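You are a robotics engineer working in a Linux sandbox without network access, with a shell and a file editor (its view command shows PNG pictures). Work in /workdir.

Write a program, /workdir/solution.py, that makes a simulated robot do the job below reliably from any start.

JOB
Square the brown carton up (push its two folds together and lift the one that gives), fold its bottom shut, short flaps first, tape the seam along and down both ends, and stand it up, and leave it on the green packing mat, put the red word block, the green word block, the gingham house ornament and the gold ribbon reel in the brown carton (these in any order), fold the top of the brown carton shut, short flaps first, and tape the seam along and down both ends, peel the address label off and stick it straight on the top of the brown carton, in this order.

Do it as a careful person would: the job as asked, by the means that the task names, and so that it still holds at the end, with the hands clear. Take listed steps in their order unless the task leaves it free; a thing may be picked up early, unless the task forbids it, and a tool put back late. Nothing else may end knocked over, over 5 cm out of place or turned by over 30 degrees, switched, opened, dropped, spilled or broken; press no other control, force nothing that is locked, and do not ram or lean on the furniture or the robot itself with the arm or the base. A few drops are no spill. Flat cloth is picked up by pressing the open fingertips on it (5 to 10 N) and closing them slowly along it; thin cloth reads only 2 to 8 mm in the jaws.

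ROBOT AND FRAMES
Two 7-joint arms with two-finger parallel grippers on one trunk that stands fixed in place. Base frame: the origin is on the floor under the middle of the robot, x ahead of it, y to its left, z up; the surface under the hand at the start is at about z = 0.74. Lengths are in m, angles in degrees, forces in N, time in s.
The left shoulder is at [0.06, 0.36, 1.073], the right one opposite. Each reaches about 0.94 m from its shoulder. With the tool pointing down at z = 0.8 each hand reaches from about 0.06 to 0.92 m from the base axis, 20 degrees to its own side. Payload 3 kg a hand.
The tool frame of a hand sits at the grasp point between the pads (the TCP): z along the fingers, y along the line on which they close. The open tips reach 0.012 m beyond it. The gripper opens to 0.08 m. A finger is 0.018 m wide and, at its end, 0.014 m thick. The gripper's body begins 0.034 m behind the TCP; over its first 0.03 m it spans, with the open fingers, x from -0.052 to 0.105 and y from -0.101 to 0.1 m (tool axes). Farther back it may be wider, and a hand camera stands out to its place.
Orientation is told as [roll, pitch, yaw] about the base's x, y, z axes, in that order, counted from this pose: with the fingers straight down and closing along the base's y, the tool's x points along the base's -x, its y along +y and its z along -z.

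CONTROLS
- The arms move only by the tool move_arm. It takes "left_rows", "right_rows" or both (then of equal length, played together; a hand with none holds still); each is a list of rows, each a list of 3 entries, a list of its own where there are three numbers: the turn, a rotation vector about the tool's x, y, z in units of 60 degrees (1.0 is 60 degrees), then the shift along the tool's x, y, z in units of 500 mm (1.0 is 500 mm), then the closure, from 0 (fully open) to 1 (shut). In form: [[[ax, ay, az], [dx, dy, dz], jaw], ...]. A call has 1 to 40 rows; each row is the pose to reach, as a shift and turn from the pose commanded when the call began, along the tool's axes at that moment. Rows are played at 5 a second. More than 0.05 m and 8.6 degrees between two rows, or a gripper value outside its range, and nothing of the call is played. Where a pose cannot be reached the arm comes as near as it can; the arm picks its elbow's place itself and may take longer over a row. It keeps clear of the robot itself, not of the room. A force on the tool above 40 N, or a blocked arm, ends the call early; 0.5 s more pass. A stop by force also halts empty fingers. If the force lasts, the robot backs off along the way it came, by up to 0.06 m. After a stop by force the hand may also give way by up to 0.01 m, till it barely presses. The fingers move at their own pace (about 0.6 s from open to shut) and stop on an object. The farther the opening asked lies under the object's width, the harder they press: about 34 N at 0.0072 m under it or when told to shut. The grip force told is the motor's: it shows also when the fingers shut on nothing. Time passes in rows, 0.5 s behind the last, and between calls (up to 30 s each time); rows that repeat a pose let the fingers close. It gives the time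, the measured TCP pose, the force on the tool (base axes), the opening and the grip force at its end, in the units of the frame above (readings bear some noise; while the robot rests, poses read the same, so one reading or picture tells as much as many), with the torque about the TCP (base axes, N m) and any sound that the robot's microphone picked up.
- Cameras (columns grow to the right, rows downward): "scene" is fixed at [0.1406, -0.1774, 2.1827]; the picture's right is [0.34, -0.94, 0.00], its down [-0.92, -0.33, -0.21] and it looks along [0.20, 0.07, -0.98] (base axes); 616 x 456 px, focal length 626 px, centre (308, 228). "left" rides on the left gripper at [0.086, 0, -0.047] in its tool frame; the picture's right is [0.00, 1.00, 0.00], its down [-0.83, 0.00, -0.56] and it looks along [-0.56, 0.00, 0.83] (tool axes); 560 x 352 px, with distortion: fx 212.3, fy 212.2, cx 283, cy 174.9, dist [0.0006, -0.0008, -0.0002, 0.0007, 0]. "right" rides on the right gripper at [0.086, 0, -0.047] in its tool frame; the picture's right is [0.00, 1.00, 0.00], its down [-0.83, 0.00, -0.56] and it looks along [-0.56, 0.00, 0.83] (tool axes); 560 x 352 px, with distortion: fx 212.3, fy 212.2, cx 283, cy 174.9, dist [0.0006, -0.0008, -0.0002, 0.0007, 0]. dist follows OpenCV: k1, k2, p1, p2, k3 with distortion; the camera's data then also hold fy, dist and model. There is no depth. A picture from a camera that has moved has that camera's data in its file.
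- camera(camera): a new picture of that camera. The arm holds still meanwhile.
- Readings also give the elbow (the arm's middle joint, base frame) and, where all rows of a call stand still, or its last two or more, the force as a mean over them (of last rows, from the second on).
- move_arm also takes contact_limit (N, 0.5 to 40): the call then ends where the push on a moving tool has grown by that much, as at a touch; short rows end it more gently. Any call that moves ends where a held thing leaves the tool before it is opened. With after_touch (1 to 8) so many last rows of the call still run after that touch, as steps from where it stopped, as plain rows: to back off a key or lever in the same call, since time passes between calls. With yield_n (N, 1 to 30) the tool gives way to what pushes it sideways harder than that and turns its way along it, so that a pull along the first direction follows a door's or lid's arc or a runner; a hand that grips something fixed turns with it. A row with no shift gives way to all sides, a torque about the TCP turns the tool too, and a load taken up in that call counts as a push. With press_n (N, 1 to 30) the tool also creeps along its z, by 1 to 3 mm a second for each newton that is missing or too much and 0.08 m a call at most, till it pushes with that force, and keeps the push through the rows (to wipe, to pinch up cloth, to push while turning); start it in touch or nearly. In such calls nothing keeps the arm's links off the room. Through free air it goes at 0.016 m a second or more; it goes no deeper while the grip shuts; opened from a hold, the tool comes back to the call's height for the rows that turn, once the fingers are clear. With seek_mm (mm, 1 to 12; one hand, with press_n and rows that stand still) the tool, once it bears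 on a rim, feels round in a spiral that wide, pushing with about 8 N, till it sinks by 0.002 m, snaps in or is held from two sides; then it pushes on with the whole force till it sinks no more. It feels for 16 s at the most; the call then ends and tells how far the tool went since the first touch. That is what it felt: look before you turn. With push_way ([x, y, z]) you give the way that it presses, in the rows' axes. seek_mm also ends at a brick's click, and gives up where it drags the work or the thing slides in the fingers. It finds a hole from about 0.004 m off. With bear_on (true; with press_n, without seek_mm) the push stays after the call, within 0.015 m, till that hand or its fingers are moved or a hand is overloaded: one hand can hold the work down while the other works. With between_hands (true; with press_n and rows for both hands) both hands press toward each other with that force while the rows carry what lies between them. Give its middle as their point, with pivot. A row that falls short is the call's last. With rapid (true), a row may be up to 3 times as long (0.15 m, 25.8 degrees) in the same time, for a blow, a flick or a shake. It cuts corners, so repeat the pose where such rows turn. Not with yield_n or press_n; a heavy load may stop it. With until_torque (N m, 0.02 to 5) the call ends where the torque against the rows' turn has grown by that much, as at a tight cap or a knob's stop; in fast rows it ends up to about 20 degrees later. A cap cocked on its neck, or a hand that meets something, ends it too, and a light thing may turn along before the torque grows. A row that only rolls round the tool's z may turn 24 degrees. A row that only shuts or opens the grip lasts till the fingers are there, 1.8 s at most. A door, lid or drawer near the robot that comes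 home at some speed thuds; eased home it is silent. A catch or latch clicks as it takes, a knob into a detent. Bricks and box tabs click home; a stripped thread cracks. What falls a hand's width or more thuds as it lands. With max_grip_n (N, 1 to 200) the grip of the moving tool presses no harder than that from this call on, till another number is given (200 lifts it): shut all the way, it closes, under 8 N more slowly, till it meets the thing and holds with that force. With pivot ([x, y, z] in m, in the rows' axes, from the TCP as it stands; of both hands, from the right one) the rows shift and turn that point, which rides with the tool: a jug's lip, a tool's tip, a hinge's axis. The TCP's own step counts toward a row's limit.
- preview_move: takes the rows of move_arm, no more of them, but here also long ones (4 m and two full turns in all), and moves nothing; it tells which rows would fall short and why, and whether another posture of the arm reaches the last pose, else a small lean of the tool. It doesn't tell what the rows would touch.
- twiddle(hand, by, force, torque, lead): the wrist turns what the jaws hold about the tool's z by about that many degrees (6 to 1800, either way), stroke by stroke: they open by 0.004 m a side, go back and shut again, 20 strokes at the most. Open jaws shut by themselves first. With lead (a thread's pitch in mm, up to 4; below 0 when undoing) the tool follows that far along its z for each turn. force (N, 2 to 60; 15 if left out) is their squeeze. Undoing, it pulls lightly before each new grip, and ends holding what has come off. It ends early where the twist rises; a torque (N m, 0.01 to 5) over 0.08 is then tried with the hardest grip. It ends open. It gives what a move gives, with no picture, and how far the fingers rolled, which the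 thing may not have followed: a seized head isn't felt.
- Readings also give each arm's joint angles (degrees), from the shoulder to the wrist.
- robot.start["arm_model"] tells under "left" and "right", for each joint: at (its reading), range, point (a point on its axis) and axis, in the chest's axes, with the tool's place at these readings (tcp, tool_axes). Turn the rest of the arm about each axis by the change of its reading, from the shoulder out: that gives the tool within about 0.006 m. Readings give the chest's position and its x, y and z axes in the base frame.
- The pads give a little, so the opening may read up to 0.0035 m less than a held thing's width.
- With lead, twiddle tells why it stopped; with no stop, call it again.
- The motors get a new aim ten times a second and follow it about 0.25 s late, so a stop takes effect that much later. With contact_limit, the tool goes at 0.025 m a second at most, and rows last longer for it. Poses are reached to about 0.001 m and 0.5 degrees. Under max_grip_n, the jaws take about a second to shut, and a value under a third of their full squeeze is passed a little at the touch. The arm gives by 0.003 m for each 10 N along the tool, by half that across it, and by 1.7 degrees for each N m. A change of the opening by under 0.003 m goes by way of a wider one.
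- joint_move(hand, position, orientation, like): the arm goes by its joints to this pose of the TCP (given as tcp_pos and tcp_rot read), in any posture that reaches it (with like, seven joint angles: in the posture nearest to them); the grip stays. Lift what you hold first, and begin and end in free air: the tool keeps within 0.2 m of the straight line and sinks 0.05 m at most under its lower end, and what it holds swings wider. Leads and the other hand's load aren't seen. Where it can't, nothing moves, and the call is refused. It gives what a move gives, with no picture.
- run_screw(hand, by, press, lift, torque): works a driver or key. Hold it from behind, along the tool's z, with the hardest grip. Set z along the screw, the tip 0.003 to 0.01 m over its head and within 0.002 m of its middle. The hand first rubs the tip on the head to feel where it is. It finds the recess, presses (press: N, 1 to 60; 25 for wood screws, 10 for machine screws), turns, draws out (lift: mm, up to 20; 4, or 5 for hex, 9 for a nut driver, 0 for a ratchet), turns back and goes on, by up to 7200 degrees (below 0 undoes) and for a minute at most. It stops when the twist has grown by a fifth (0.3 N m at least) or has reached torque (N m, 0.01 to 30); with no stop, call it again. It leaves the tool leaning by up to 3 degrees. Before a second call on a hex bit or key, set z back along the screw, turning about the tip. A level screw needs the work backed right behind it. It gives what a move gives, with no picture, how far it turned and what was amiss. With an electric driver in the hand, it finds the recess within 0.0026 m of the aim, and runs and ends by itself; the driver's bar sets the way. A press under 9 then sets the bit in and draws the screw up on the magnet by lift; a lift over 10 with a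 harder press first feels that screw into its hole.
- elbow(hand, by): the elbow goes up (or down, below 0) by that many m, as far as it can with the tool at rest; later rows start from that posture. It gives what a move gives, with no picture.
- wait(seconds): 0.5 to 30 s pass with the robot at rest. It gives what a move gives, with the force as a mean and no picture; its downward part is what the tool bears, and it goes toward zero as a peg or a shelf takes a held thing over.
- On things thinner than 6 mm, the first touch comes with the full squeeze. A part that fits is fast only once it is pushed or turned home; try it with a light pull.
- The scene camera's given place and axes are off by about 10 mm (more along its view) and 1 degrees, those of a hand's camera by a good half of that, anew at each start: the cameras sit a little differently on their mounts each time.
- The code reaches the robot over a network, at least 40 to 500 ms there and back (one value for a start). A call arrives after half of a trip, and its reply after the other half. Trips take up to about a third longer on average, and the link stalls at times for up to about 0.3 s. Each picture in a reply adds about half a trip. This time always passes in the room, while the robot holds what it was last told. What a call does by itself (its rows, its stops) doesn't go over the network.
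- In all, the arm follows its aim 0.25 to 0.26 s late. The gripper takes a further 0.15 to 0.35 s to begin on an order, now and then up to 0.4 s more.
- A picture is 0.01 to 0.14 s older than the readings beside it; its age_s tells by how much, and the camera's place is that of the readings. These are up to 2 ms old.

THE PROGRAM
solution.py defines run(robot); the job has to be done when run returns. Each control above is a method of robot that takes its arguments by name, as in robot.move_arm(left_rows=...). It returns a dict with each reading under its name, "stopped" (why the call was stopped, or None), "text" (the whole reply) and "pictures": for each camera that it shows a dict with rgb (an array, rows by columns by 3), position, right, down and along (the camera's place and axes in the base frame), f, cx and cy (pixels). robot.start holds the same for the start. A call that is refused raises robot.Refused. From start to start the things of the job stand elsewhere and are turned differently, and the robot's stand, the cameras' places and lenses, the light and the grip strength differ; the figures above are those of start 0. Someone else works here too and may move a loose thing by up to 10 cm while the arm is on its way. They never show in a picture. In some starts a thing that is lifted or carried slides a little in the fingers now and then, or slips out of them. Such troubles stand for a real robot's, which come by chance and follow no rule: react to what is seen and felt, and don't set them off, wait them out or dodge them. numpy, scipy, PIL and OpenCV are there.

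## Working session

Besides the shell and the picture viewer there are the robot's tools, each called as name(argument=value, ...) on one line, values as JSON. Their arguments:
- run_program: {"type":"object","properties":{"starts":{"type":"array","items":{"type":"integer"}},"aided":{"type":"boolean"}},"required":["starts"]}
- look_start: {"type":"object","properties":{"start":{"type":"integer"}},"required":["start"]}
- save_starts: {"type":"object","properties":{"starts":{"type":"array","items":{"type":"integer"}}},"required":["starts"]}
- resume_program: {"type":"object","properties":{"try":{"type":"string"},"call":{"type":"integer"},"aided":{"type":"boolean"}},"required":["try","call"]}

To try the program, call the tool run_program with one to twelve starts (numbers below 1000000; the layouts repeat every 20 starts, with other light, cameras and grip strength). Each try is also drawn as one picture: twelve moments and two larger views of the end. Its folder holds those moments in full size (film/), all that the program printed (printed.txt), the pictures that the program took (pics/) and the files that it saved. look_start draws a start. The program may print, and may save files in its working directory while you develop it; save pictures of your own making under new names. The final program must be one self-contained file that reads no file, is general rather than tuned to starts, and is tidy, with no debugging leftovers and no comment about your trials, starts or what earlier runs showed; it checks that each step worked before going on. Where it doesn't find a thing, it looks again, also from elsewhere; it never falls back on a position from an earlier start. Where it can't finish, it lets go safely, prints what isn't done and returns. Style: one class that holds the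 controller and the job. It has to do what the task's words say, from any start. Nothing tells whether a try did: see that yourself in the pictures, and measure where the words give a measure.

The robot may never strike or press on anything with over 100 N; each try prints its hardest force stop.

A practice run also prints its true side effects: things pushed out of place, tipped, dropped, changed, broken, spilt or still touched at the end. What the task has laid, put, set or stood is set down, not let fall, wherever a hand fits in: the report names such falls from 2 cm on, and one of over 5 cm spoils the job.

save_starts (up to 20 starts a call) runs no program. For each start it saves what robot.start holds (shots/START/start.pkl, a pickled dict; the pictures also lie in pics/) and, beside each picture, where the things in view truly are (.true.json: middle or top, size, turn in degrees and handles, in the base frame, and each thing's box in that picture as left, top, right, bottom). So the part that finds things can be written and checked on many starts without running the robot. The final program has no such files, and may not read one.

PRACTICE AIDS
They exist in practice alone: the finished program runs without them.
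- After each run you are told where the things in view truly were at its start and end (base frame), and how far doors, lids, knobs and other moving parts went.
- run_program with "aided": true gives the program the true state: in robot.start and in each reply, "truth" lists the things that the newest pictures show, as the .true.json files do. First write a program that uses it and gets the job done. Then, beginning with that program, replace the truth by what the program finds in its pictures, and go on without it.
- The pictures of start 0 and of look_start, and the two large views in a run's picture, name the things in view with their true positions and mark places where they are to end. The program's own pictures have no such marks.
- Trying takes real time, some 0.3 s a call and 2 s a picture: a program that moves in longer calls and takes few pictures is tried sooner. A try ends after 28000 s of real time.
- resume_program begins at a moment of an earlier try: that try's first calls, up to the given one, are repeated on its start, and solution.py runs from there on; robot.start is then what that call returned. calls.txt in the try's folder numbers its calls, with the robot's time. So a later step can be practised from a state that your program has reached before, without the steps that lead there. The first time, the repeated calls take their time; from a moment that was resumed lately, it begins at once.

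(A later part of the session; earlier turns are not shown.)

```bash
cd /workdir; cat src/p6*.py src/p7*.py
```

```text
    # --------------------------------------------------------------- packing

    @staticmethod
    def item_pose(name, middle, T, gap, pitch=None):
        """The left hand's pose on a thing whose axes T run across it, along it and up."""
        length, width, height = ITEMS[name]
        grasp = vec(0, 0.007 * (length > 0.08), height / 2 - 0.001)
        R = T @ leaning(Y, SLOTS[name][-1] if pitch is None else pitch, camera=1)
        return middle + T @ grasp, R, max(1 - (width + 2 * gap) / 0.08, 0)

    @staticmethod
    def strain(p, R):
        """What it costs the left arm to reach a pose near its limits, counted as lost room."""
        wrist = level(p - 0.21 * R[:, 2] - vec(0.06, 0.36, 0))
        twist = abs(wrap(bearing(R[:, 0]) - bearing(wrist) + 225))
        return (0.00002 * twist + 0.002 * max(twist - 150, 0) + 0.2 * max(0.3 - np.linalg.norm(wrist), 0)
                + 0.03 * max(R[:, 2] @ unit(wrist) - 0.3, 0))

    def item_grasp(self, name, things, loose=False):
        """The best pose for picking a thing up among the others, and the hand's room in it.

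        A loose grasp may be askew, and serves only to move the thing to a better place.
        """
        place, yaw = things[name]
        middle = level(place, TABLE + ITEMS[name][2] / 2)
        skews = range(0, 180, 20) if 'reel' in name else [0, -30, 30] + [90] * ('house' in name) if loose else [0]
        ways = [(pitch, roll) for pitch in (0, 15, 30) for roll in (0, -8, 8)] if loose else [(None, 0)]
        options = []
        for skew, side, (pitch, roll) in itertools.product(skews, (-90, 90), ways):
            pose = self.item_pose(name, middle, turn(Z, yaw + side + skew) @ turn(Y, roll), 0.01 + 0.01 * loose, pitch)
            room = clearance(hand_points(*pose), {other: things[other] for other in things if other != name})
            cost = (self.strain(*pose[:2]) - min(room, 0.012) + 2 * max(0.006 - room, 0)
                    + loose * (0.003 * (skew != 0) + 0.0004 * abs(roll)))
            options.append((cost, pose, room))
        return min(options, key=lambda option: option[0])[1:]

    def packing_spot(self):
        """The place on the mat where the open carton is least in the way of picking the things up."""
        def cost(centre):
            things = {**self.things, 'open carton': (level(centre), -90)}
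            room = 0.0
            for name in SLOTS:
                room += min(self.item_grasp(name, things)[1], 0.015)
                del things[name]
            stretch = max(np.linalg.norm(level(centre) - vec(0.06, 0.36, 0)) - 0.75, 0)
            return 0.05 * np.linalg.norm(level(centre) - vec(0.52, -0.14, 0)) + 5 * stretch - room

        return min((level(self.mat + vec(x, y, 0), UPRIGHT) for x in np.arange(-0.07, 0.071, 0.02)
                    for y in np.arange(-0.08, 0.081, 0.02) if 0.46 < self.mat[0] + x < 0.53), key=cost)

    def check_hold(self, name):
        if self.read['left_grip_width'] < min(ITEMS[name][1], 0.036) - 0.006:
            self.carried = None
            raise Trouble('the %s is not in the hand' % name)

    def lift(self, name, pose):
        """Picks a thing up from the table with the left hand."""
        p, R, _ = pose
        self.swing('left', (level(p, self.free_height()), R))
        self.move(left=(p + 0.1 * Z, R, 0.0), speed=0.15)
        p, R, jaw = self.follow(name, 'left', pose)
        self.move(left=(p + 0.04 * Z, R, jaw), speed=0.1)
        if self.move(left=(p, R), contact_limit=5)['stopped']:
            raise Trouble('something is in the way of the hand')
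        self.grip('left', 1.0, max_grip_n=200)
        self.carried = p, R, jaw
        self.check_hold(name)
        self.move(left=self.shifted('left', 0.015 * Z), speed=0.04)
        self.move(left=(level(p, self.free_height()), R), speed=0.12)
        self.check_hold(name)

    def set_down(self, pose, like=None):
        """Lowers what the left hand holds and lets it go."""
        p, R, jaw = pose
        self.swing('left', (level(p, self.free_height()), R), like)
        self.move(left=(p + 0.045 * Z, R), speed=0.1)
        self.move(left=(p, R), contact_limit=5)
        if self.pose('left')[0][2] > p[2] + 0.006:
            raise Trouble('something is in the way of setting a thing down')
        slipped = self.read['left_grip_width'] < 0.01
        self.grip('left', jaw)
        self.carried = None
        self.move(left=self.shifted('left', 0.03 * Z), speed=0.04)
        self.rise('left')
        if slipped:
            raise Trouble('a thing has slipped out of the hand')

    def make_room(self, name, things):
        """Moves a thing to a place where the hand can take it as the carton needs."""
        (p, R, jaw), _ = self.item_grasp(name, things, loose=True)
        place, yaw = things[name]
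        others = {other: things[other] for other in things if other != name}
        options = []
        for x, y, angle in itertools.product(np.arange(-0.11, 0.1, 0.03), np.arange(0.22, 0.41, 0.03), range(-90, 91, 45)):
            goal, T = self.mat + vec(x, y, 0), turn(Z, angle)
            pose = goal + T @ (p - place) + 0.001 * Z, T @ R, jaw
            rooms = [clearance(hand_points(*pose), others), clearance(level(goal, TABLE)[None], others) - 0.05]
            regrasp, room = self.item_grasp(name, {**things, name: (goal, yaw + angle)})
            cost = self.strain(*pose[:2]) + self.strain(*regrasp[:2]) + 0.02 * np.linalg.norm(goal - place)
            options.append((cost - 2 * min(*rooms, 0.015) - min(room, 0.03), pose, (goal, yaw + angle)))
        _, pose, thing = min(options, key=lambda option: option[0])
        self.lift(name, (p, R, jaw))
        self.set_down(pose)
        self.things[name] = thing

    def pack(self, name):
        """Takes a thing from the table and sets it down at its place in the carton."""
        self.park('right')
        for moves in range(3):
            self.find(name, self.things[name][0])
            things = {**self.things, 'open carton': (level(self.centre), bearing(self.u))}
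            pose, room = self.item_grasp(name, things)
            if room > 0.006 or moves == 2:
                break
            self.make_room(name, things)
        self.lift(name, pose)
        facing, along, across, up, roll, yaw, _ = SLOTS[name]
        F = turn(Z, bearing(self.u) + facing)
        middle = level(self.centre, FLOOR) + F @ vec(along, across, up + ITEMS[name][2] / 2)
        self.set_down(self.item_pose(name, middle, F @ turn(Z, yaw) @ turn(Y, -roll), 0.007),
                      [45, 30, 15, 100, 0, 40, facing - 110])
        del self.things[name]
        self.find_carton()

    # ------------------------------------------------------------- labelling

    @staticmethod
    def pinch(ahead):
        """The left hand's axes for holding the label, with its far end lying `ahead`."""
        return axes(ahead * cos(55) - Z * sin(55), np.cross(ahead, Z))

    def peel_label(self):
        """Pinches the label's free end, one finger under it, and draws it off the feeder."""
        self.park('right')
        self.find('label feeder', self.things['label feeder'][0])
        place, yaw = self.things['label feeder']
        ahead = heading(yaw)
        R = self.pinch(ahead)
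        p = level(place - 0.027 * ahead, LABEL_HEIGHT + 0.003) - 0.012 * R[:, 2]
        self.swing('left', (p - 0.05 * ahead + 0.14 * Z, R),
                   [60, 38, -30, 120, 120, 16, -10] if yaw < -10 else [40, 35, -15, 110, -70, 28, -155])
        p, R = self.follow('label feeder', 'left', (p, R))
        self.move(left=(p - 0.05 * ahead, R, 0.6), speed=0.1)
        if self.move(left=(p, R), contact_limit=6)['stopped']:
            raise Trouble('something is in the way of the hand')
        self.move(left=(p + 0.005 * Z, R, 0.75), still=3)
        p = p + 0.011 * Z + 0.002 * ahead
        self.move(left=(p, R, 0.87), still=3)
        self.move(left=(p + 0.001 * Z, R, 1.0), still=4, max_grip_n=200)
        self.carried = p, R, 0.6
        self.move(left=self.shifted('left', -0.1 * R[:, 2]), speed=0.025)
        self.move(left=self.shifted('left', 0.1 * Z))

    def label_offset(self):
        """How the hand must shift and turn, in its own axes, to make up for how the label sits in it."""
        p, R = self.aim['left']
        middle = p + 0.043 * R[:, 2]
        flat = vec(-0.043, 0, LABEL_HEIGHT), axes(X, -Y)
        for eye in (0.16 * self.u + 0.14 * Z, 0.13 * self.u + 0.17 * Z - 0.05 * X):
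            view = reframed(self.look('right', middle + eye, middle), (p, R), flat)
            place, yaw, score = self.fit([view], self.label_model, np.zeros(3), 0, 0.02, 25, 0.05, 0.004)
            if score > 0.55:
                T = turn(Z, -yaw)
                return flat[1].T @ (T @ (flat[0] - place) - flat[0]), flat[1].T @ T @ flat[1]
        self.carried = None
        raise Trouble('the label is not in the hand')

    def lay_label(self):
        """Sets the label's far end on the top beside the seam, lays it down backward and lets go."""
        def place(angle, up=0.0):
            reach = np.interp(angle, [12, 55], [0.071, 0.076])
            tip = middle + 0.048 * self.u + reach * (Z * sin(angle) - self.u * cos(angle))
            return tip - 0.012 * R[:, 2] + R @ shift + Z * up, R @ twist

        middle = self.centre - 0.034 * np.cross(Z, self.u) + SHUT_END * Z
        R, shift, twist = self.pinch(self.u), np.zeros(3), np.eye(3)
        self.swing('left', place(55, 0.1), [53, 35, -12, 105, 86, 37, -27])
        self.move(left=place(55, 0.03), speed=0.1)
        shift, twist = self.label_offset()
        self.park('right')
        self.move(left=[place(55, 0.015), place(55)], speed=0.03, still=2)
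        self.move(left=[place(angle) for angle in np.linspace(55, 12, 7)], speed=0.02, still=2)
        self.grip('left', 0.8)
        self.carried = None
        self.move(left=self.shifted('left', -0.045 * self.u), speed=0.01)
        self.rise('left')

    def label_on_top(self):
        """The label's middle and yaw on the carton's top, or None."""
        top = self.centre + SHUT_END * Z
        for attempt in range(2):
            views = [reframed(view, (top, DOWN), (level(top, LABEL_HEIGHT), DOWN))
                     for view in self.look_at(top, attempt)]
            place, yaw, score = self.fit(views, self.label_model, level(top), bearing(self.u), 0.09, 45, 0.05)
            if score > 0.7:
                return level(place, top[2]), yaw
        return None

    def press_label(self):
        found = self.label_on_top()
        if not found:
            raise Trouble('the label is not on the carton')
        middle, yaw = found
        R = leaning(heading(yaw), 8)
        self.park('right')
        spots = [middle + heading(yaw) * along - tip_edge(R, -Z) for along in np.linspace(0.036, -0.036, 6)]
        self.swing('left', (spots[0] + 0.1 * Z, R))
        for p in spots:
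            self.move(left=(p + 0.01 * Z, R, 0.72), speed=0.1)
            self.move(left=(p - 0.008 * Z, R), contact_limit=6)
            self.move(left=(p + 0.01 * Z, R), speed=0.05)
        self.rise('left')
        if abs(wrap(yaw - bearing(self.u))) > 6:
            raise Trouble('the label is askew')

    def label(self):
        if not self.carried:
            self.peel_label()
        self.lay_label()
```

```bash
cd /workdir; cat src/p2*.py
```

```text
    # ---------------------------------------------------------------- seeing

    def picture(self, hand):
        """A view of a hand's camera: its place and maps of the cues by which things are found."""
        shot = self.call('camera', camera=hand)['pictures'][hand]
        lens = np.array([[shot['f'], 0, shot['cx']], [0, shot['fy'], shot['cy']], [0, 0, 1]])
        rgb = cv2.undistort(shot['rgb'], lens, vec(*shot['dist']))
        log = np.log(blur(rgb.astype(np.float32), 0.6) + 6)
        red, yellow, light = log[..., 0] - log[..., 1], log[..., 1] - log[..., 2], log[..., 1]
        wood = (abs(red - 0.25) < 0.2) & (abs(yellow - 0.34) < 0.16)
        if wood.any():
            red, yellow, light = (part - np.median(part[wood]) for part in (red, yellow, light))
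        across, down = (cv2.Sobel(log, cv2.CV_32F, k, 1 - k) / 8 for k in (1, 0))
        xx, yy, xy = ((a * b).sum(axis=2) for a, b in ((across, across), (down, down), (across, down)))
        pale = ramp(yellow, -0.06, -0.18)
        maps = {
            'green': ramp(red, -0.12, -0.5) * ramp(yellow - red, -0.02, 0.12),
            'red': ramp(red, 0.08, 0.55) * ramp(yellow, 0.02, -0.12),
            'pale': pale * ramp(red, -0.55, -0.35),
            'foreign': np.maximum(pale, ramp(red, -0.12, -0.4)),
            'white': pale * ramp(light, -0.15, 0.3) * ramp(red, -0.5, -0.35) * ramp(red, 0.15, 0),
            'orange': red + yellow,
            'dark': ramp(light, -0.2, -0.8),
            'bright': ramp(light, -1.1, 0.5),
            'busy': ramp(np.sqrt(np.maximum(blur(light ** 2, 3) - blur(light, 3) ** 2, 0)), 0.08, 0.2),
            'edge cos': (xx - yy) / (xx + yy + 0.004),
            'edge sin': 2 * xy / (xx + yy + 0.004),
        }
        rows, columns = np.indices(light.shape)
        aside = abs(columns - shot['cx'])
        fingers = (rows > 228) & (aside > 45) & (aside < 130 + rows - 228) | (rows > 325)
        view = {cue: np.where(fingers & (self.jaw[hand] == 0), 0, image).astype(np.float32)
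                for cue, image in {**maps, 'seen': 1}.items()}
        view.update({key: shot[key] for key in ('f', 'fy', 'cx', 'cy')}, hand=hand,
                    given=(vec(*shot['position']), np.column_stack([shot[k] for k in ('right', 'down', 'along')])))
        return self.mounted(view, self.mount[hand])

    @staticmethod
    def mounted(view, error):
        """The view with its camera's given place corrected by a shift and a turn."""
        eye, camera = view['given']
        view.update(eye=eye + camera @ error[:3], axes=camera @ Rotation.from_rotvec(error[3:]).as_matrix())
        return view

    @staticmethod
    def rate(views, model, place, yaw, step, shifts=np.zeros((1, 3))):
        """How well the model matches the views, for each shift of its place."""
        total, count = np.zeros((2, len(shifts)))
        for view in views:
            seen = sample(view, 'seen', level(place, TABLE + 0.04) + shifts, 12) ** 4
            count += seen
            sigma = round(max(0.6, 0.55 * step * view['f'] / np.linalg.norm(view['eye'] - level(place, TABLE))), 1)
            for cue, points, weights in model(view, place, yaw, max(step, 0.002)):
                if len(points):
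                    total += seen * (sample(view, cue, points + shifts[:, None], sigma) @ weights)
        return total / np.maximum(count, 1)

    def fit(self, views, model, place, yaw, reach, swing, radius, step=0.006):
        """Searches place and yaw, from coarse to fine; returns them with the score of the match."""
        while True:
            count, notch = int(np.ceil(reach / step)), np.degrees(step / radius)
            shifts = np.array([(x, y, 0) for x in range(-count, count + 1) for y in range(-count, count + 1)]) * step
            yaws = yaw + notch * np.arange(-np.ceil(swing / notch), np.ceil(swing / notch) + 1)
            scores = np.array([self.rate(views, model, place, angle, step, shifts) for angle in yaws])
            k, j = np.unravel_index(scores.argmax(), scores.shape)
            place, yaw = place + shifts[j], wrap(yaws[k])
            if step < 0.0008:
                return place, yaw, scores[k, j]
            reach, swing, step = 1.3 * step, min(swing, 1.3 * notch), step / 3

    @staticmethod
    def mat_model(view, place, yaw, gap):
        points, _, outward = outline(view, place, yaw, MAT, TABLE, 0.02)
        return contrast('green', points, outward, gap, 1)

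    @staticmethod
    def flat_model(view, place, yaw, gap):
        shape = box(-FLAT_L / 2, FLAT_L / 2, -FLAT_W / 2, FLAT_W / 2)
        points, ways, outward = outline(view, place, yaw, shape, TABLE + 0.007, 0.02)
        u, v = heading(yaw), heading(yaw + 90)
        slots = level(place + u * (SLOT - FLAT_L / 2), TABLE + 0.01) + np.outer(np.r_[-12:-5, 6:13] * 0.0097, v)
        return (edges(view, points, ways, 1) + contrast('foreign', points, outward, gap, -0.5)
                + area('foreign', points - 0.03 * outward, -1) + edges(view, slots, v, 0.3)
                + area('dark', slots, 0.4) + area('dark', np.vstack([slots + 0.012 * u, slots - 0.012 * u]), -0.4))

    @staticmethod
    def item_model(name):
        length, width, height = ITEMS[name]
        shape = (ring(0.027) if 'reel' in name else HOUSE if 'house' in name
                 else box(-length / 2, length / 2, -width / 2, width / 2))

        def model(view, place, yaw, gap):
            top = TABLE + height
            points, ways, outward = outline(view, place, yaw, shape, top, 0.006, TABLE if 'block' in name else None)
            inner = outline(view, place, yaw, np.array(shape) * 0.5, top, 0.008)[0]
            probes = edges(view, points, ways, 0.5)
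            if 'block' in name:
                colour, other = ('red', 'green') if 'red' in name else ('green', 'red')
                light, dark = (level(place, top) + 0.0125 * np.array(squares) @ turn(Z, yaw).T for squares in (
                    [(x, 0, 0) for x in (-2, 0, 2)], [(x, y, 0) for x in (-3, -1, 1, 3) for y in (-1, 1)]))
                return (probes + contrast(colour, points, outward, gap, 0.8) + area(colour, dark, 0.5)
                        + area(colour, light, -0.5) + area(other, dark, -1.5)
                        + area('bright', light, 1.5) + area('bright', dark, -1.5))
            probes += contrast('pale', points, outward, gap, 1)
            if 'reel' in name:
                return probes + area('white', points - 0.0045 * outward, 0.7) + area('foreign', inner, -1)
            return (probes + area('red', inner, -1.5) + area('green', inner, -1)
                    + area('busy', inner, 0.5) + area('pale', inner, 0.4))
        return model

    @staticmethod
    def gun_model(view, place, yaw, gap):
        probes = []
        for shape, top, foot in ((box(-0.048, 0.073, -0.01, 0.01), 0.042, TABLE + 0.016),
                                 (ring(0.036, 0.13, 0.026), 0.054, None)):
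            points, _, outward = outline(view, place, yaw, shape, TABLE + top, 0.006, foot)
            probes += contrast('red', points, outward, gap, 0.5)
        return probes

    @staticmethod
    def label_model(view, place, yaw, gap):
        """The label on its feeder; the yaw runs from its free end to the feeder."""
        points, ways, outward = outline(view, place, yaw, LABEL, LABEL_HEIGHT, 0.006)
        feeder = outline(view, place, yaw, box(0, 0.085, -0.045, 0.045), LABEL_HEIGHT, 0.015)[0][:-6]
        return contrast('white', points, outward, gap, 1) + edges(view, points, ways, 0.4) + area('dark', feeder, 0.5)

    def carton_faces(self, flaps):
        """The corners of the carton's walls and flaps, in its own frame, its working end up."""
        faces = []
        for (long, hand), angle in flaps.items():
            inward, along = -SIDE[hand] * (Y if long else X), (X if long else Y)
            half, out, hinge = (HALF_L, HALF_W, LONG_HINGE) if long else (HALF_W, HALF_L, SHORT_HINGE)
            foot, middle = (Z * z - inward * (out - BOARD / 2) for z in (-self.depth, hinge))
            tip = middle + FLAP * (Z * cos(angle) + inward * sin(angle))
            for a, b, reach in ((foot, middle, half - 0.001), (middle, tip, half - (0.003 if long else 0.006))):
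                faces.append([a - along * reach, a + along * reach, b + along * reach, b - along * reach])
        if self.depth == SHUT_END:
            faces.append([(x, y, -self.depth) for x, y in box(-HALF_L, HALF_L, -HALF_W, HALF_W)])
        return np.array(faces) @ turn(X, -90 if self.centre[2] == LYING else 0).T + Z * self.centre[2]

    def carton_model(self, flaps):
        shape = self.carton_faces(flaps)

        def model(view, place, yaw, gap):
            faces = shape @ turn(Z, yaw).T + level(place)
            points, ways = along_rims(faces, 0.01)
            inner = along_rims(0.8 * faces + 0.2 * faces.mean(axis=1, keepdims=True), 0.02)[0]
            free = unhidden(view['eye'], points, faces)
            inner = inner[unhidden(view['eye'], inner, faces)]
            return edges(view, points[free], ways[free], free.sum() / 250) + area('foreign', inner, -0.7)
        return model

    def calibrate(self, views, middle, yaw):
        """Finds how the cameras really sit, from the mat's rim where the flat carton leaves it free."""
        rim, _, outward = outline(None, np.zeros(3), 0, MAT, TABLE, 0.004)
        local = abs((self.mat + rim - middle) @ turn(Z, yaw))
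        free = (local[:, 0] > FLAT_L / 2 + 0.015) | (local[:, 1] > FLAT_W / 2 + 0.015)
        steps = np.arange(-0.016, 0.0161, 0.0005)
        marks = []
        for view in views:
            strips = (self.mat + rim)[:, None] + steps[:, None] * outward[:, None]
            green = sample(view, 'green', strips)
            good = (free & (green[:, :6].min(axis=1) > 0.6) & (green[:, -6:].max(axis=1) < 0.2)
                    & (sample(view, 'seen', strips).min(axis=1) > 0.99) & (abs(np.diff(green)).sum(axis=1) < 1.3))
            found = self.mat + rim + outward * (steps[0] + 0.0005 * (green.sum(axis=1, keepdims=True) - 0.5))
            marks.append((view, (found[good] - view['eye']) @ view['axes'], good))

        def misses(x):
            parts = [x[:12] * np.tile([0.1] * 3 + [0.05] * 3, 2)]
            for view, rays, good in marks:
                self.mounted(view, x[:6] if view['hand'] == 'left' else x[6:12])
                rays = rays @ view['axes'].T
                spots = view['eye'] + rays * (TABLE - view['eye'][2]) / rays[:, 2:]
                off = (spots - level(x[12:14])) @ turn(Z, np.degrees(x[14])) - rim[good]
                parts.append((off * outward[good]).sum(axis=1) - x[15])
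            return np.concatenate(parts)

        x = np.r_[self.mount['left'], self.mount['right'], self.mat[:2], 0, 0]
        for scale in (0.003, 0.0005):
            x = optimize.least_squares(misses, x, loss='cauchy', f_scale=scale, x_scale=0.01).x
        self.mount, self.mat = {'left': x[:6], 'right': x[6:12]}, level(x[12:14])
        return np.median(abs(misses(x)))


    def look(self, hand, eye, target):
        self.swing(hand, view_pose(eye, target, Y))
        return self.picture(hand)

    def survey(self):
        """Looks over the table with both hands, calibrates their cameras and finds all things."""
        def around(hand, yaw, x, y, z):
            out = -SIDE[hand] * Y
            return view_pose(self.mat + X * x + out * y + Z * (TABLE + z),
                             self.mat + X * 0.02 + out * (y - 0.11) + Z * TABLE, heading(90 + SIDE[hand] * yaw))

        for hand, y in zip(HANDS, (0.09, -0.37)):
            self.swing(hand, view_pose(vec(0.42, y, 1.2), vec(0.51, 0.85 * y - 0.02, TABLE), Y))
        views = [self.picture(hand) for hand in HANDS]
        self.mat, _, score = self.fit(views, self.mat_model, vec(0.52, -0.16, 0), 0, 0.16, 0, 0.2, 0.01)
        if score < 0.08:
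            raise Trouble('the packing mat is not seen')
        flat = self.fit(views, self.flat_model, self.mat, 0, 0.18, 180, 0.2, 0.01)[:2]
        for step in ((70, -0.02, 0.27, 0.36), (0, -0.12, 0.19, 0.34), (-70, 0.04, 0.2, 0.38)):
            self.move_both(around, [step])
            views += [self.picture(hand) for hand in HANDS]
        if min(self.calibrate(views, *flat) for _ in range(2)) > 0.001:
            raise Trouble('the views of the packing mat do not agree')
        for hand in HANDS:
            self.park(hand)
        self.find('tape gun', self.mat + vec(-0.04, -0.34, 0), views[1::6])
        for name in ('label feeder', *ITEMS):
            self.find(name, self.mat + vec(0.1, 0.32, 0), views[0::2])

    def match(self, name, views, near, reach):
        """Notes where a thing is near a place, if the views show it there; tells whether they do."""
        least = {'tape gun': 0.45, 'label feeder': 0.95}.get(name, 1.1)
        if name == 'tape gun':
            place, yaw, score = self.fit(views, self.gun_model, near, 0, reach, 70, 0.12)
        elif name == 'label feeder':
            place, yaw, score = self.fit(views, self.label_model, near, 0, reach, 70, 0.05)
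        else:
            swing = 0 if 'reel' in name else 180 if 'house' in name else 90
            place, yaw, score = self.fit(views, self.item_model(name), near, 0, reach, swing, 0.04)
        if score > least:
            self.things[name] = place, yaw
        return score > least

    def find(self, name, near, views=()):
        """Finds a thing in the given views, else from over `near`, else from places around it."""
        if views and self.match(name, views, near, 0.26):
            return
        hand = 'right' if name == 'tape gun' else 'left'
        for x, y in ((0, 0), (-0.1, 0.06), (0.1, -0.06), (-0.1, -0.14), (0.1, 0.1), (0, -0.3)):
            target = level(near + vec(x + 0.07 * (hand == 'right'), -y * SIDE[hand], 0), TABLE)
            eye = vec(np.clip(target[0] - 0.03, 0.33, 0.55), np.clip(target[1] + 0.3 * SIDE[hand], -0.38, 0.38)
                      - 0.3 * SIDE[hand], max(TABLE + 0.32, self.free_height() + 0.06))
            if self.match(name, [self.look(hand, eye, target)], level(target), 0.2):
                return
        raise Trouble('the %s is not seen' % name)

    def follow(self, name, hand, pose):
        """Looks once more from where the hand is, and moves a pose along with the thing."""
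        place, yaw = self.things[name]
        if self.match(name, [self.picture(hand)], place, 0.12):
            twist = 0 if 'reel' in name else wrap(self.things[name][1] - yaw, 180)
            if np.linalg.norm(self.things[name][0] - place) < 0.012 and abs(twist) < 8:
                T = turn(Z, twist)
                return (self.things[name][0] + T @ (pose[0] - place), T @ pose[1], *pose[2:])
        raise Trouble('the %s is not where it was' % name)

    def look_at(self, target, attempt=0):
        """Views of a place from the free hands; each further attempt is from elsewhere."""
        back, aside, up = ((0.12, 0.17, 0.25), (0.02, 0.2, 0.3), (0.16, 0.14, 0.32))[attempt]
        return [self.look(hand, target + vec(-back, -SIDE[hand] * aside, up), target)
                for hand in HANDS if self.jaw[hand] < 1]

    def find_flat(self):
        for attempt in range(3):
            views = self.look_at(level(self.mat, TABLE + 0.08), attempt)
            middle, yaw, score = self.fit(views, self.flat_model, self.mat, 0, 0.2, 180, 0.2, 0.01)
            if score > 0.75:
                return middle, yaw
        raise Trouble('the flat carton is not seen')

    def fit_carton(self, views, reach, swing, spans):
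        """The carton's place, yaw and flap angles that match the views best, and their score."""
        flaps = dict(self.flaps)
        place, yaw, score = self.fit(views, self.carton_model(flaps), level(self.centre), bearing(self.u),
                                     reach, swing, 0.13)
        for step in (0.004, 0.002):
            for flap, expected in self.flaps.items():
                angles = expected + np.arange(-spans[flap[0]], spans[flap[0]] + 1, step * 750)
                flaps[flap] = max(angles[(angles > -70) & (angles < 100)], key=lambda angle: self.rate(
                    views, self.carton_model({**flaps, flap: angle}), place, yaw, step)[0] - 0.0003 * abs(angle - expected))
            place, yaw, score = self.fit(views, self.carton_model(flaps), place, yaw, 2 * step, 400 * step, 0.13, step)
        return score, place, yaw, flaps

    def find_carton(self, long=0, short=0, views=()):
        """Finds the carton, with its long and short flaps within these angles of where they should be."""
        for attempt in range(len(views) > 0, 3):
            views = [*views, *self.look_at(self.centre + 0.05 * Z, attempt)]
            score, place, yaw, flaps = max((self.fit_carton(views, reach, swing, {LONG: long, SHORT: short})
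                                            for reach, swing in ((0.012, 5), (0.12, 25))), key=lambda fit: fit[0])
            if score > 0.3:
                self.centre, self.u, self.flaps = level(place, self.centre[2]), heading(yaw), flaps
                return views
        raise Trouble('the carton is not seen as it should be')
```

```bash
cd /workdir; cat src/p3*.py src/p4*.py; cat dev/res.py dev/logs.sh dev/y7.py
```

```text
    # -------------------------------------------------------------- squaring

    @staticmethod
    def fold_pose(hand, u, angle, radius=0.148):
        """A hand's pose, from the flat carton's middle, with the end walls raised by `angle`.

        The left fingers are the stop at the left fold. They push the carton along as the
        right fold comes up, and take their fold up a little to make room for the camera.
        """
        slide = np.interp(angle, [8, 78], [0, 0.09])
        if hand == 'left':
            R = leaning(u, np.interp(angle, [46, 86], [0, 38]))
            lift = np.interp(angle, [40, 86], [0, 0.036])
            tip = u * (slide - FLAT_L / 2 + lift / 12) + Z * (TABLE + 0.003 + lift)
            return tip - tip_edge(R, u), R, 0.65
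        R = leaning(-u, 10, camera=1)
        hinge = u * (slide + FLAT_L / 2 - SLOT) + Z * (TABLE + 0.003)
        return hinge + radius * (u * cos(angle) + Z * sin(angle)) - tip_edge(R, -u), R, 0.65

    def flat_room(self, middles, yaw, far):
        """How near the flat carton comes to things, to the line x = far or to the table's edge."""
        steps = np.linspace(-0.5, 0.5, 25)
        rim = np.array([(a * FLAT_L, b * FLAT_W, TABLE) for k in steps
                        for a, b in ((k, -0.5), (k, 0.5), (-0.5, k), (0.5, k))])
        points = middles[..., None, :] + rim @ turn(Z, yaw).T
        return np.minimum.reduce([clearance(points, self.things), far - points[..., 0].max(axis=-1),
                                  middles[..., 0] - self.mat[0] + 0.1])

    def plan_drag(self, middle, yaw):
        """Waypoints (middle, yaw) to the place with most room for squaring."""
        far = max(self.mat[0] + 0.25, middle[0] + (FLAT_L * abs(cos(yaw)) + FLAT_W * abs(sin(yaw))) / 2 + 0.006)
        spots = self.mat + np.array([(x, y, 0) for x in np.arange(-0.06, 0.11, 0.01)
                                     for y in np.arange(-0.12, 0.09, 0.01)])
        goals = []
        for goal_yaw in range(-120, -69, 5):
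            room = np.minimum(self.flat_room(spots, goal_yaw, far) + 0.01,
                              self.squaring_room(spots, heading(goal_yaw)))
            cost = (0.0001 * abs(goal_yaw + 90) + 0.03 * np.linalg.norm(spots - self.mat + 0.03 * Y, axis=1)
                    + 0.1 * np.maximum(0.47 - spots[:, 0], 0) - np.minimum(room, 0.022))
            twist = np.degrees(np.arctan2(spots[:, 1] + 0.34, spots[:, 0] - 0.06)) - goal_yaw
            reach = np.linalg.norm(spots + 0.233 * heading(goal_yaw) - (0.06, -0.36, 0), axis=1)
            cost += 0.003 * np.maximum(twist - 136, 0) + 0.5 * np.maximum(0.315 - reach, 0)
            goals += [(cost[k], spots[k], yaw + wrap(goal_yaw - yaw)) for k in np.argsort(cost)[:100]]
        need = min(self.flat_room(middle, yaw, far) - 0.002, 0.01)
        detours = np.array(sorted(((x, y, 0) for x in np.arange(-0.1, 0.101, 0.02)
                                   for y in np.arange(-0.1, 0.101, 0.02)), key=np.linalg.norm))
        for _, goal, goal_yaw in sorted(goals, key=lambda g: g[0]):
            def way(k, detour):
                return middle + (goal - middle) * k + detour * sin(180 * k), yaw + (goal_yaw - yaw) * k
            free = detours
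            for k in np.linspace(1, 0, 13):
                if len(free):
                    free = free[self.flat_room(*way(k, free), far) >= need]
            if len(free):
                return [way(k, free[0]) for k in np.linspace(0, 1, 13)]
        raise Trouble('there is no room to square the carton')

    def squaring_room(self, middles, u):
        points = []
        for hand in HANDS:
            p, R, jaw = self.fold_pose(hand, u, 2)
            points.append(hand_points(p + u * SIDE[hand] * 0.012, R, jaw))
            points += [hand_points(*self.fold_pose(hand, u, angle)) for angle in (25, 50, 70, 86)]
        return clearance(middles[..., None, :] + np.vstack(points), self.things)

    def drag_flat(self, way):
        """Slides the flat carton along the waypoints under the open fingertips of both hands."""
        mean = (way[0][1] + way[-1][1]) / 2

        def place(hand, middle, yaw, z):
            wrist = yaw - mean + wrap(mean + 90 - 60 * SIDE[hand], 180) + 60 * SIDE[hand]
            return level(middle + SIDE[hand] * 0.115 * heading(yaw + stagger), z), turn(Z, wrist) @ DOWN, 0.0

        costs = {}
        for stagger in (-45, -30, -15, 0, 15, 30, 45):
            poses = [place(hand, *step, TABLE + 0.02) for hand in HANDS for step in way]
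            near = min(np.linalg.norm(p[:2] - (0.06, -0.36)) for p, _, _ in poses)
            room = clearance(np.vstack([hand_points(*pose) for pose in poses]), self.things)
            askew = max(abs(wrap(yaw + stagger + 90)) for _, yaw in way)
            costs[stagger] = 0.0002 * askew + 0.5 * max(0.34 - near, 0) - min(room, 0.012)
        stagger = min(costs, key=costs.get)
        self.hover(place, (*way[0], TABLE + 0.032))
        depth = {}
        for hand in HANDS:
            if not self.move_one(hand, place(hand, *way[0], TABLE + 0.015), contact_limit=3)['stopped']:
                raise Trouble('the flat carton is not under the hand')
            depth[hand] = self.pose(hand)[0][2] - 0.0015
        self.move_both(lambda hand, middle, yaw: place(hand, middle, yaw, depth[hand]), way, speed=0.06, spin=15)
        self.rise(*HANDS)

    def square_up(self):
        self.centre = None
        middle, yaw = self.find_flat()
        for _ in range(5):
            way = self.plan_drag(middle, yaw)
            goal, goal_yaw = way[-1]
            room = self.squaring_room(goal, heading(goal_yaw))
            if room < 0.01 and not self.gun_home:
                self.take_gun()
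                self.return_gun(aside=True)
            elif (np.linalg.norm(goal - middle) < 0.035 and abs(wrap(goal_yaw - yaw)) < 12
                  and self.squaring_room(middle, heading(yaw)) > min(room - 0.004, 0.012)):
                break
            else:
                self.drag_flat(way)
            middle, yaw = self.find_flat()
        self.raise_walls(middle, heading(yaw))
        self.find_carton()

    def raise_walls(self, middle, u):
        """Pushes the folds together, lifts the right one and bends the creases past square."""
        def place(hand, angle, radius=SLOT, out=0.0, up=0.0):
            p, R, jaw = self.fold_pose(hand, u, angle, radius)
            return middle + p + u * SIDE[hand] * out + Z * up, R, jaw

        self.hover(place, (2, SLOT, 0.012, 0.03))
        self.lower(place, [(2, SLOT, 0.012)])
        self.move_both(place, [(2,)], speed=0.03, still=3)
        radius, angle = SLOT, 2.0
        for _ in range(14):
            push = self.force('right') @ u
            if push > 13.5:
                break
            radius -= np.clip((15 - push) * 0.0005, 0.0005, 0.003)
            self.move(right=place('right', angle, radius), speed=0.03, still=3)
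        else:
            raise Trouble('the folds of the flat carton were not felt')

        hands = HANDS
        while angle < 150:
            push = self.force('right') @ (u * cos(angle) + Z * sin(angle))
            if angle > 120 and self.force('right') @ (u * sin(angle) - Z * cos(angle)) > 6:
                break
            radius += np.clip((push - np.interp(angle, [10, 30, 65, 80, 92, 125], [16, 12, 12, 17, 15, 4])) * 0.0003,
                              -0.002, 0.002)
            if not 0.125 < radius < 0.165:
                raise Trouble('the fold slipped off the fingertips')
            angle += 2 if angle < 14 or angle > 126 else 4
            self.move(**{hand: place(hand, angle, radius) for hand in hands}, speed=0.04, still=3)
            if angle >= 86 and len(hands) == 2:
                hands = ('right',)
                self.move(left=self.shifted('left', -0.012 * u), speed=0.02)
                p, R = self.aim['left']
                self.move(left=[(p + 0.06 * Z - 0.03 * u, R), (p + 0.2 * Z - 0.18 * u, leaning(u, 10))], speed=0.15)
                self.move(right=self.aim['right'], still=3)
        self.move(right=[place('right', a, radius + out) for a, out in
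                         ((angle - 8, 0.001), (115, 0.002), (100, 0.005), (90, 0.012), (85, 0.06))], speed=0.06)
        self.u = u
        self.centre = level(middle + u * (0.09 - FLAT_L / 2 + HALF_L), LYING)
        self.rise(*HANDS)

    # ------------------------------------------------- carrying and folding

    @staticmethod
    def squeeze_pose(hand, u, hold, rolled=0.0, out=0.0):
        """A hand's pose on its end wall, from the carton's centre, after a roll about its length."""
        across, up, pitch, tilts = hold
        inward = -SIDE[hand] * u
        T = turn(-u, rolled)
        R = T @ turn(-u, pitch) @ leaning(inward, tilts[hand == 'right'])
        tip = T @ (np.cross(Z, u) * across + Z * up) - inward * (HALF_L + out)
        return tip - R @ vec(-0.009, 0, 0.012), R, 0.72 if pitch else 0.5

    def carry(self, goal, goal_yaw, hold=PLAIN_HOLD, roll=0):
        """Squeezes the end walls between the hands, rolls the carton about its length and sets it down."""
        start, yaw = self.centre, bearing(self.u)

        def place(hand, k, z, out, upright=False):
            u = heading(yaw + wrap(goal_yaw - yaw) * k)
            p, R, jaw = self.squeeze_pose(hand, u, hold, roll * k, out)
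            if upright:
                R = turn(u, hold[2] + roll * k) @ R
            return level(start + (goal - start) * k, z) + p, R, jaw

        self.hover(place, (0, start[2] + 0.11, 0.025, roll > 0), ROLL_POSTURES.get(roll))
        self.lower(place, [(0, start[2] + 0.06, 0.025), (0, start[2], 0.016)])
        self.move_both(place, [(0, start[2], -0.003)], speed=0.03, still=3)
        if min(self.force(hand) @ self.u * SIDE[hand] for hand in HANDS) < 1.5:
            raise Trouble('the carton is not between the hands')
        high = TABLE + 0.16 if roll else start[2] + 0.012
        self.move_both(place, [(0, high, -0.003)], speed=0.1)
        self.move_both(place, [(k, high, -0.003) for k in np.linspace(0, 1, 13)[1:]], speed=0.1, spin=25)
        self.move_both(place, [(1, goal[2] + 0.008, -0.003)], speed=0.08)
        self.move_both(place, [(1, goal[2] - 0.001, -0.003)], speed=0.02, still=2)
        self.move_both(place, [(1, goal[2], 0.016)], speed=0.04)
        self.move_both(place, [(1, goal[2] + 0.06, 0.025), (1, goal[2] + 0.12, 0.025, True)], speed=0.15)
        self.centre, self.u = goal, heading(goal_yaw)
        if roll < 0:
            self.depth, self.flaps = SHUT_END, dict.fromkeys(self.flaps, 0)
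        self.rise(*HANDS)
        self.find_carton()

    def spot(self, wish, yaw, holds=(), margin=(0.025, 0.055)):
        """The place nearest to `wish` where the carton and the hands that hold it are clear of things.

        `holds` lists (height of the centre, hold, rolled) for the hands' poses.
        """
        half = vec(HALF_L + margin[0], HALF_W + margin[1], 0)
        points = [np.array([(a, b, 0) for k in np.linspace(-1, 1, 21) for a, b in
                            ((k, -1), (k, 1), (-1, k), (1, k))]) * half @ turn(Z, yaw).T + Z * (TABLE + 0.02)]
        points += [Z * z + hand_points(*self.squeeze_pose(hand, heading(yaw), hold, rolled, 0.016))
                   for z, hold, rolled in holds for hand in HANDS]
        shifts = np.array([(a, b, 0) for a in np.arange(-0.04, 0.051, 0.005) for b in np.arange(-0.13, 0.08, 0.005)])
        room = clearance(level(wish) + shifts[:, None] + np.vstack(points), self.things)
        cost = np.linalg.norm(shifts * (1.5, 1, 0), axis=1) - 10 * np.minimum(room, 0.012)
        return wish + shifts[cost.argmin()]

    def roll_over(self, hold, roll, goal):
        """Rolls the carton a quarter turn, and sets it down near `goal`."""
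        start = self.spot(vec(0.49, -0.14, self.centre[2]), -90, [(self.centre[2], hold, 0)])
        if np.linalg.norm(start - self.centre) > 0.012 or abs(wrap(bearing(self.u) + 90)) > 6:
            self.carry(start, -90, (0, 0.045 if self.centre[2] == LYING else 0.033, 0, (10, 6)))
        self.carry(self.spot(goal, -90, [(goal[2], hold, roll)]), -90, hold, roll)

    def hinge(self, long, inward):
        """The middle of the upper hinge of the long or short flap that folds `inward`."""
        if long:
            return self.centre + Z * LONG_HINGE - inward * (HALF_W - BOARD / 2)
        return self.centre + Z * SHORT_HINGE - inward * (HALF_L - BOARD / 2)

    def angles(self, long):
        return [self.flaps[long, hand] for hand in HANDS]

    def see_flaps(self, long, expected):
        """The angles at which two flaps have come to rest."""
        self.flaps.update({(long, hand): expected for hand in HANDS})
        self.find_carton(*((48, 0) if long else (0, 48)))
        return self.angles(long)

    def spread(self, long):
        """Bends two flaps outward, each with the inner one of two open fingers."""
        def place(hand, angle, gap=0.0, up=0.0):
            inward = -SIDE[hand] * (np.cross(Z, self.u) if long else self.u)
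            R = leaning(-SIDE[hand] * self.u, 12) if long else axes(-Z, -np.cross(Z, self.u))
            R = turn(np.cross(inward, Z), 14) @ R
            along, back = Z * cos(angle) + inward * sin(angle), Z * sin(angle) - inward * cos(angle)
            corner = self.hinge(long, inward) + along * 0.055 - back * (BOARD / 2 + gap)
            finger = R[:, 1] * np.sign(R[:, 1] @ inward) * 0.04
            return corner - tip_edge(R, back) - finger + Z * up, R, 0.0

        first = max(self.angles(long))
        if first < -33:
            return
        self.hover(place, (first, 0.016, 0.05))
        self.lower(place, [(first, 0.016)])
        self.move_both(place, [(a,) for a in np.linspace(first, -88, 12)[1:]], speed=0.06)
        self.call('wait', seconds=3)
        self.move_both(place, [(-65,), (-45,), (-25, 0, 0.01), (-20, 0, 0.05)], speed=0.12)
        self.rise(*HANDS)
        if max(self.see_flaps(long, -46)) > -33:
            raise Trouble('the flaps do not stay open')

    def flap_pose(self, hand, long, angle, gap=0.0, up=0.0):
        """A hand's pose with its open fingertips on the outside of its flap, folded in by `angle`."""
        inward = -SIDE[hand] * (np.cross(Z, self.u) if long else self.u)
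        tilt = np.interp(angle, [0, 60], [20, 35]) if long else np.interp(angle, [60, 120], [8, 0])
        reach = (np.interp(angle, [48, 65], [0.056, 0.04]) if long
                 else np.interp(angle, [0, 70, 110, 160], [0.055, 0.052, 0.038, 0.034]))
        R, slope = leaning(inward, tilt), max(angle, -tilt)
        normal = inward * cos(slope) - Z * sin(slope)
        point = (self.hinge(long, inward) + FLAP * (Z * cos(angle) + inward * sin(angle))
                 - (FLAP - reach) * (Z * cos(slope) + inward * sin(slope)))
        return point - normal * (BOARD / 2 + gap) - tip_edge(R, normal) + Z * up, R, 0.3

    def fold(self, long):
        """Folds two flaps in, each hand from its own side, and holds them till their creases have set."""
        def place(hand, *step):
            return self.flap_pose(hand, long, *step)

        first, last = min(self.angles(long)), 90 if long else 162
        self.hover(place, (first, 0.02, 0.05))
        self.lower(place, [(first, 0.02)])
        self.move_both(place, [(a,) for a in np.linspace(first, last, int(last - first) // 9 + 2)], speed=0.05)
        self.call('wait', seconds=5)
        back = [(70,), (50,), (35, 0.005), (30, 0.02, 0.03)] if long else [(140,), (120,), (100,), (90, 0, 0.01)]
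        self.move_both(place, back, speed=0.1)
        self.rise(*HANDS)
        if min(self.see_flaps(long, 46 if long else 90)) < (35 if long else 82):
            raise Trouble('the flaps spring back too far')

    def fold_shut(self):
        """Folds the short flaps, turns the carton to where it can be taped, and folds the long ones."""
        def turn_to(yaw):
            holds = [(UPRIGHT, PLAIN_HOLD, 0)] if self.centre[2] == UPRIGHT else []
            self.carry(self.spot(vec(0.54, -0.13, self.centre[2]), yaw, holds, (0.03, 0.02)), yaw)

        if bearing(self.u) < -125:
            turn_to(-90)
        self.spread(LONG)
        self.fold(SHORT)
        turn_to(-145)
        self.fold(LONG)
# res.py state.pkl first_step [extra] -> dev/yr.py
import pickle,numpy as np,sys
s=pickle.load(open(sys.argv[1],'rb'))
def r(v):
    if isinstance(v,np.ndarray): return 'vec(*%r)'%v.round(6).tolist()
    if isinstance(v,dict): return '{'+','.join('%r:%s'%(k,r(x)) for k,x in v.items())+'}'
    if isinstance(v,tuple): return '('+','.join(r(x) for x in v)+',)'
    return repr(float(v)) if isinstance(v,(np.floating,np.integer)) else repr(v)
open('/workdir/dev/yr.py','w').write('def job(d):\n    resume(d,%s,%r)\n    %s\n    d.work(); d.st(); d.dump("label")\ndef run(robot): guarded(robot,job,Aided)\n'%(r(s),sys.argv[2],sys.argv[3] if len(sys.argv)>3 else ''))
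#!/bin/bash
# logs.sh [pattern] : logs of the last batch
n=$(ls /workdir/runs | sort | tail -1 | cut -c1-3)
for d in /workdir/runs/${n}_*; do echo "### $(basename $d)"; egrep "${1:-.}" $d/log.txt | cut -c1-${2:-200}; done
def job(d):
    d.move(left=(*d.aim['left'],1.0),right=(*d.aim['right'],1.0),still=6,max_grip_n=200); d.log(d.read['left_grip_force'],d.read['right_grip_force'])
def run(robot): guarded(robot,job,Dev)
```

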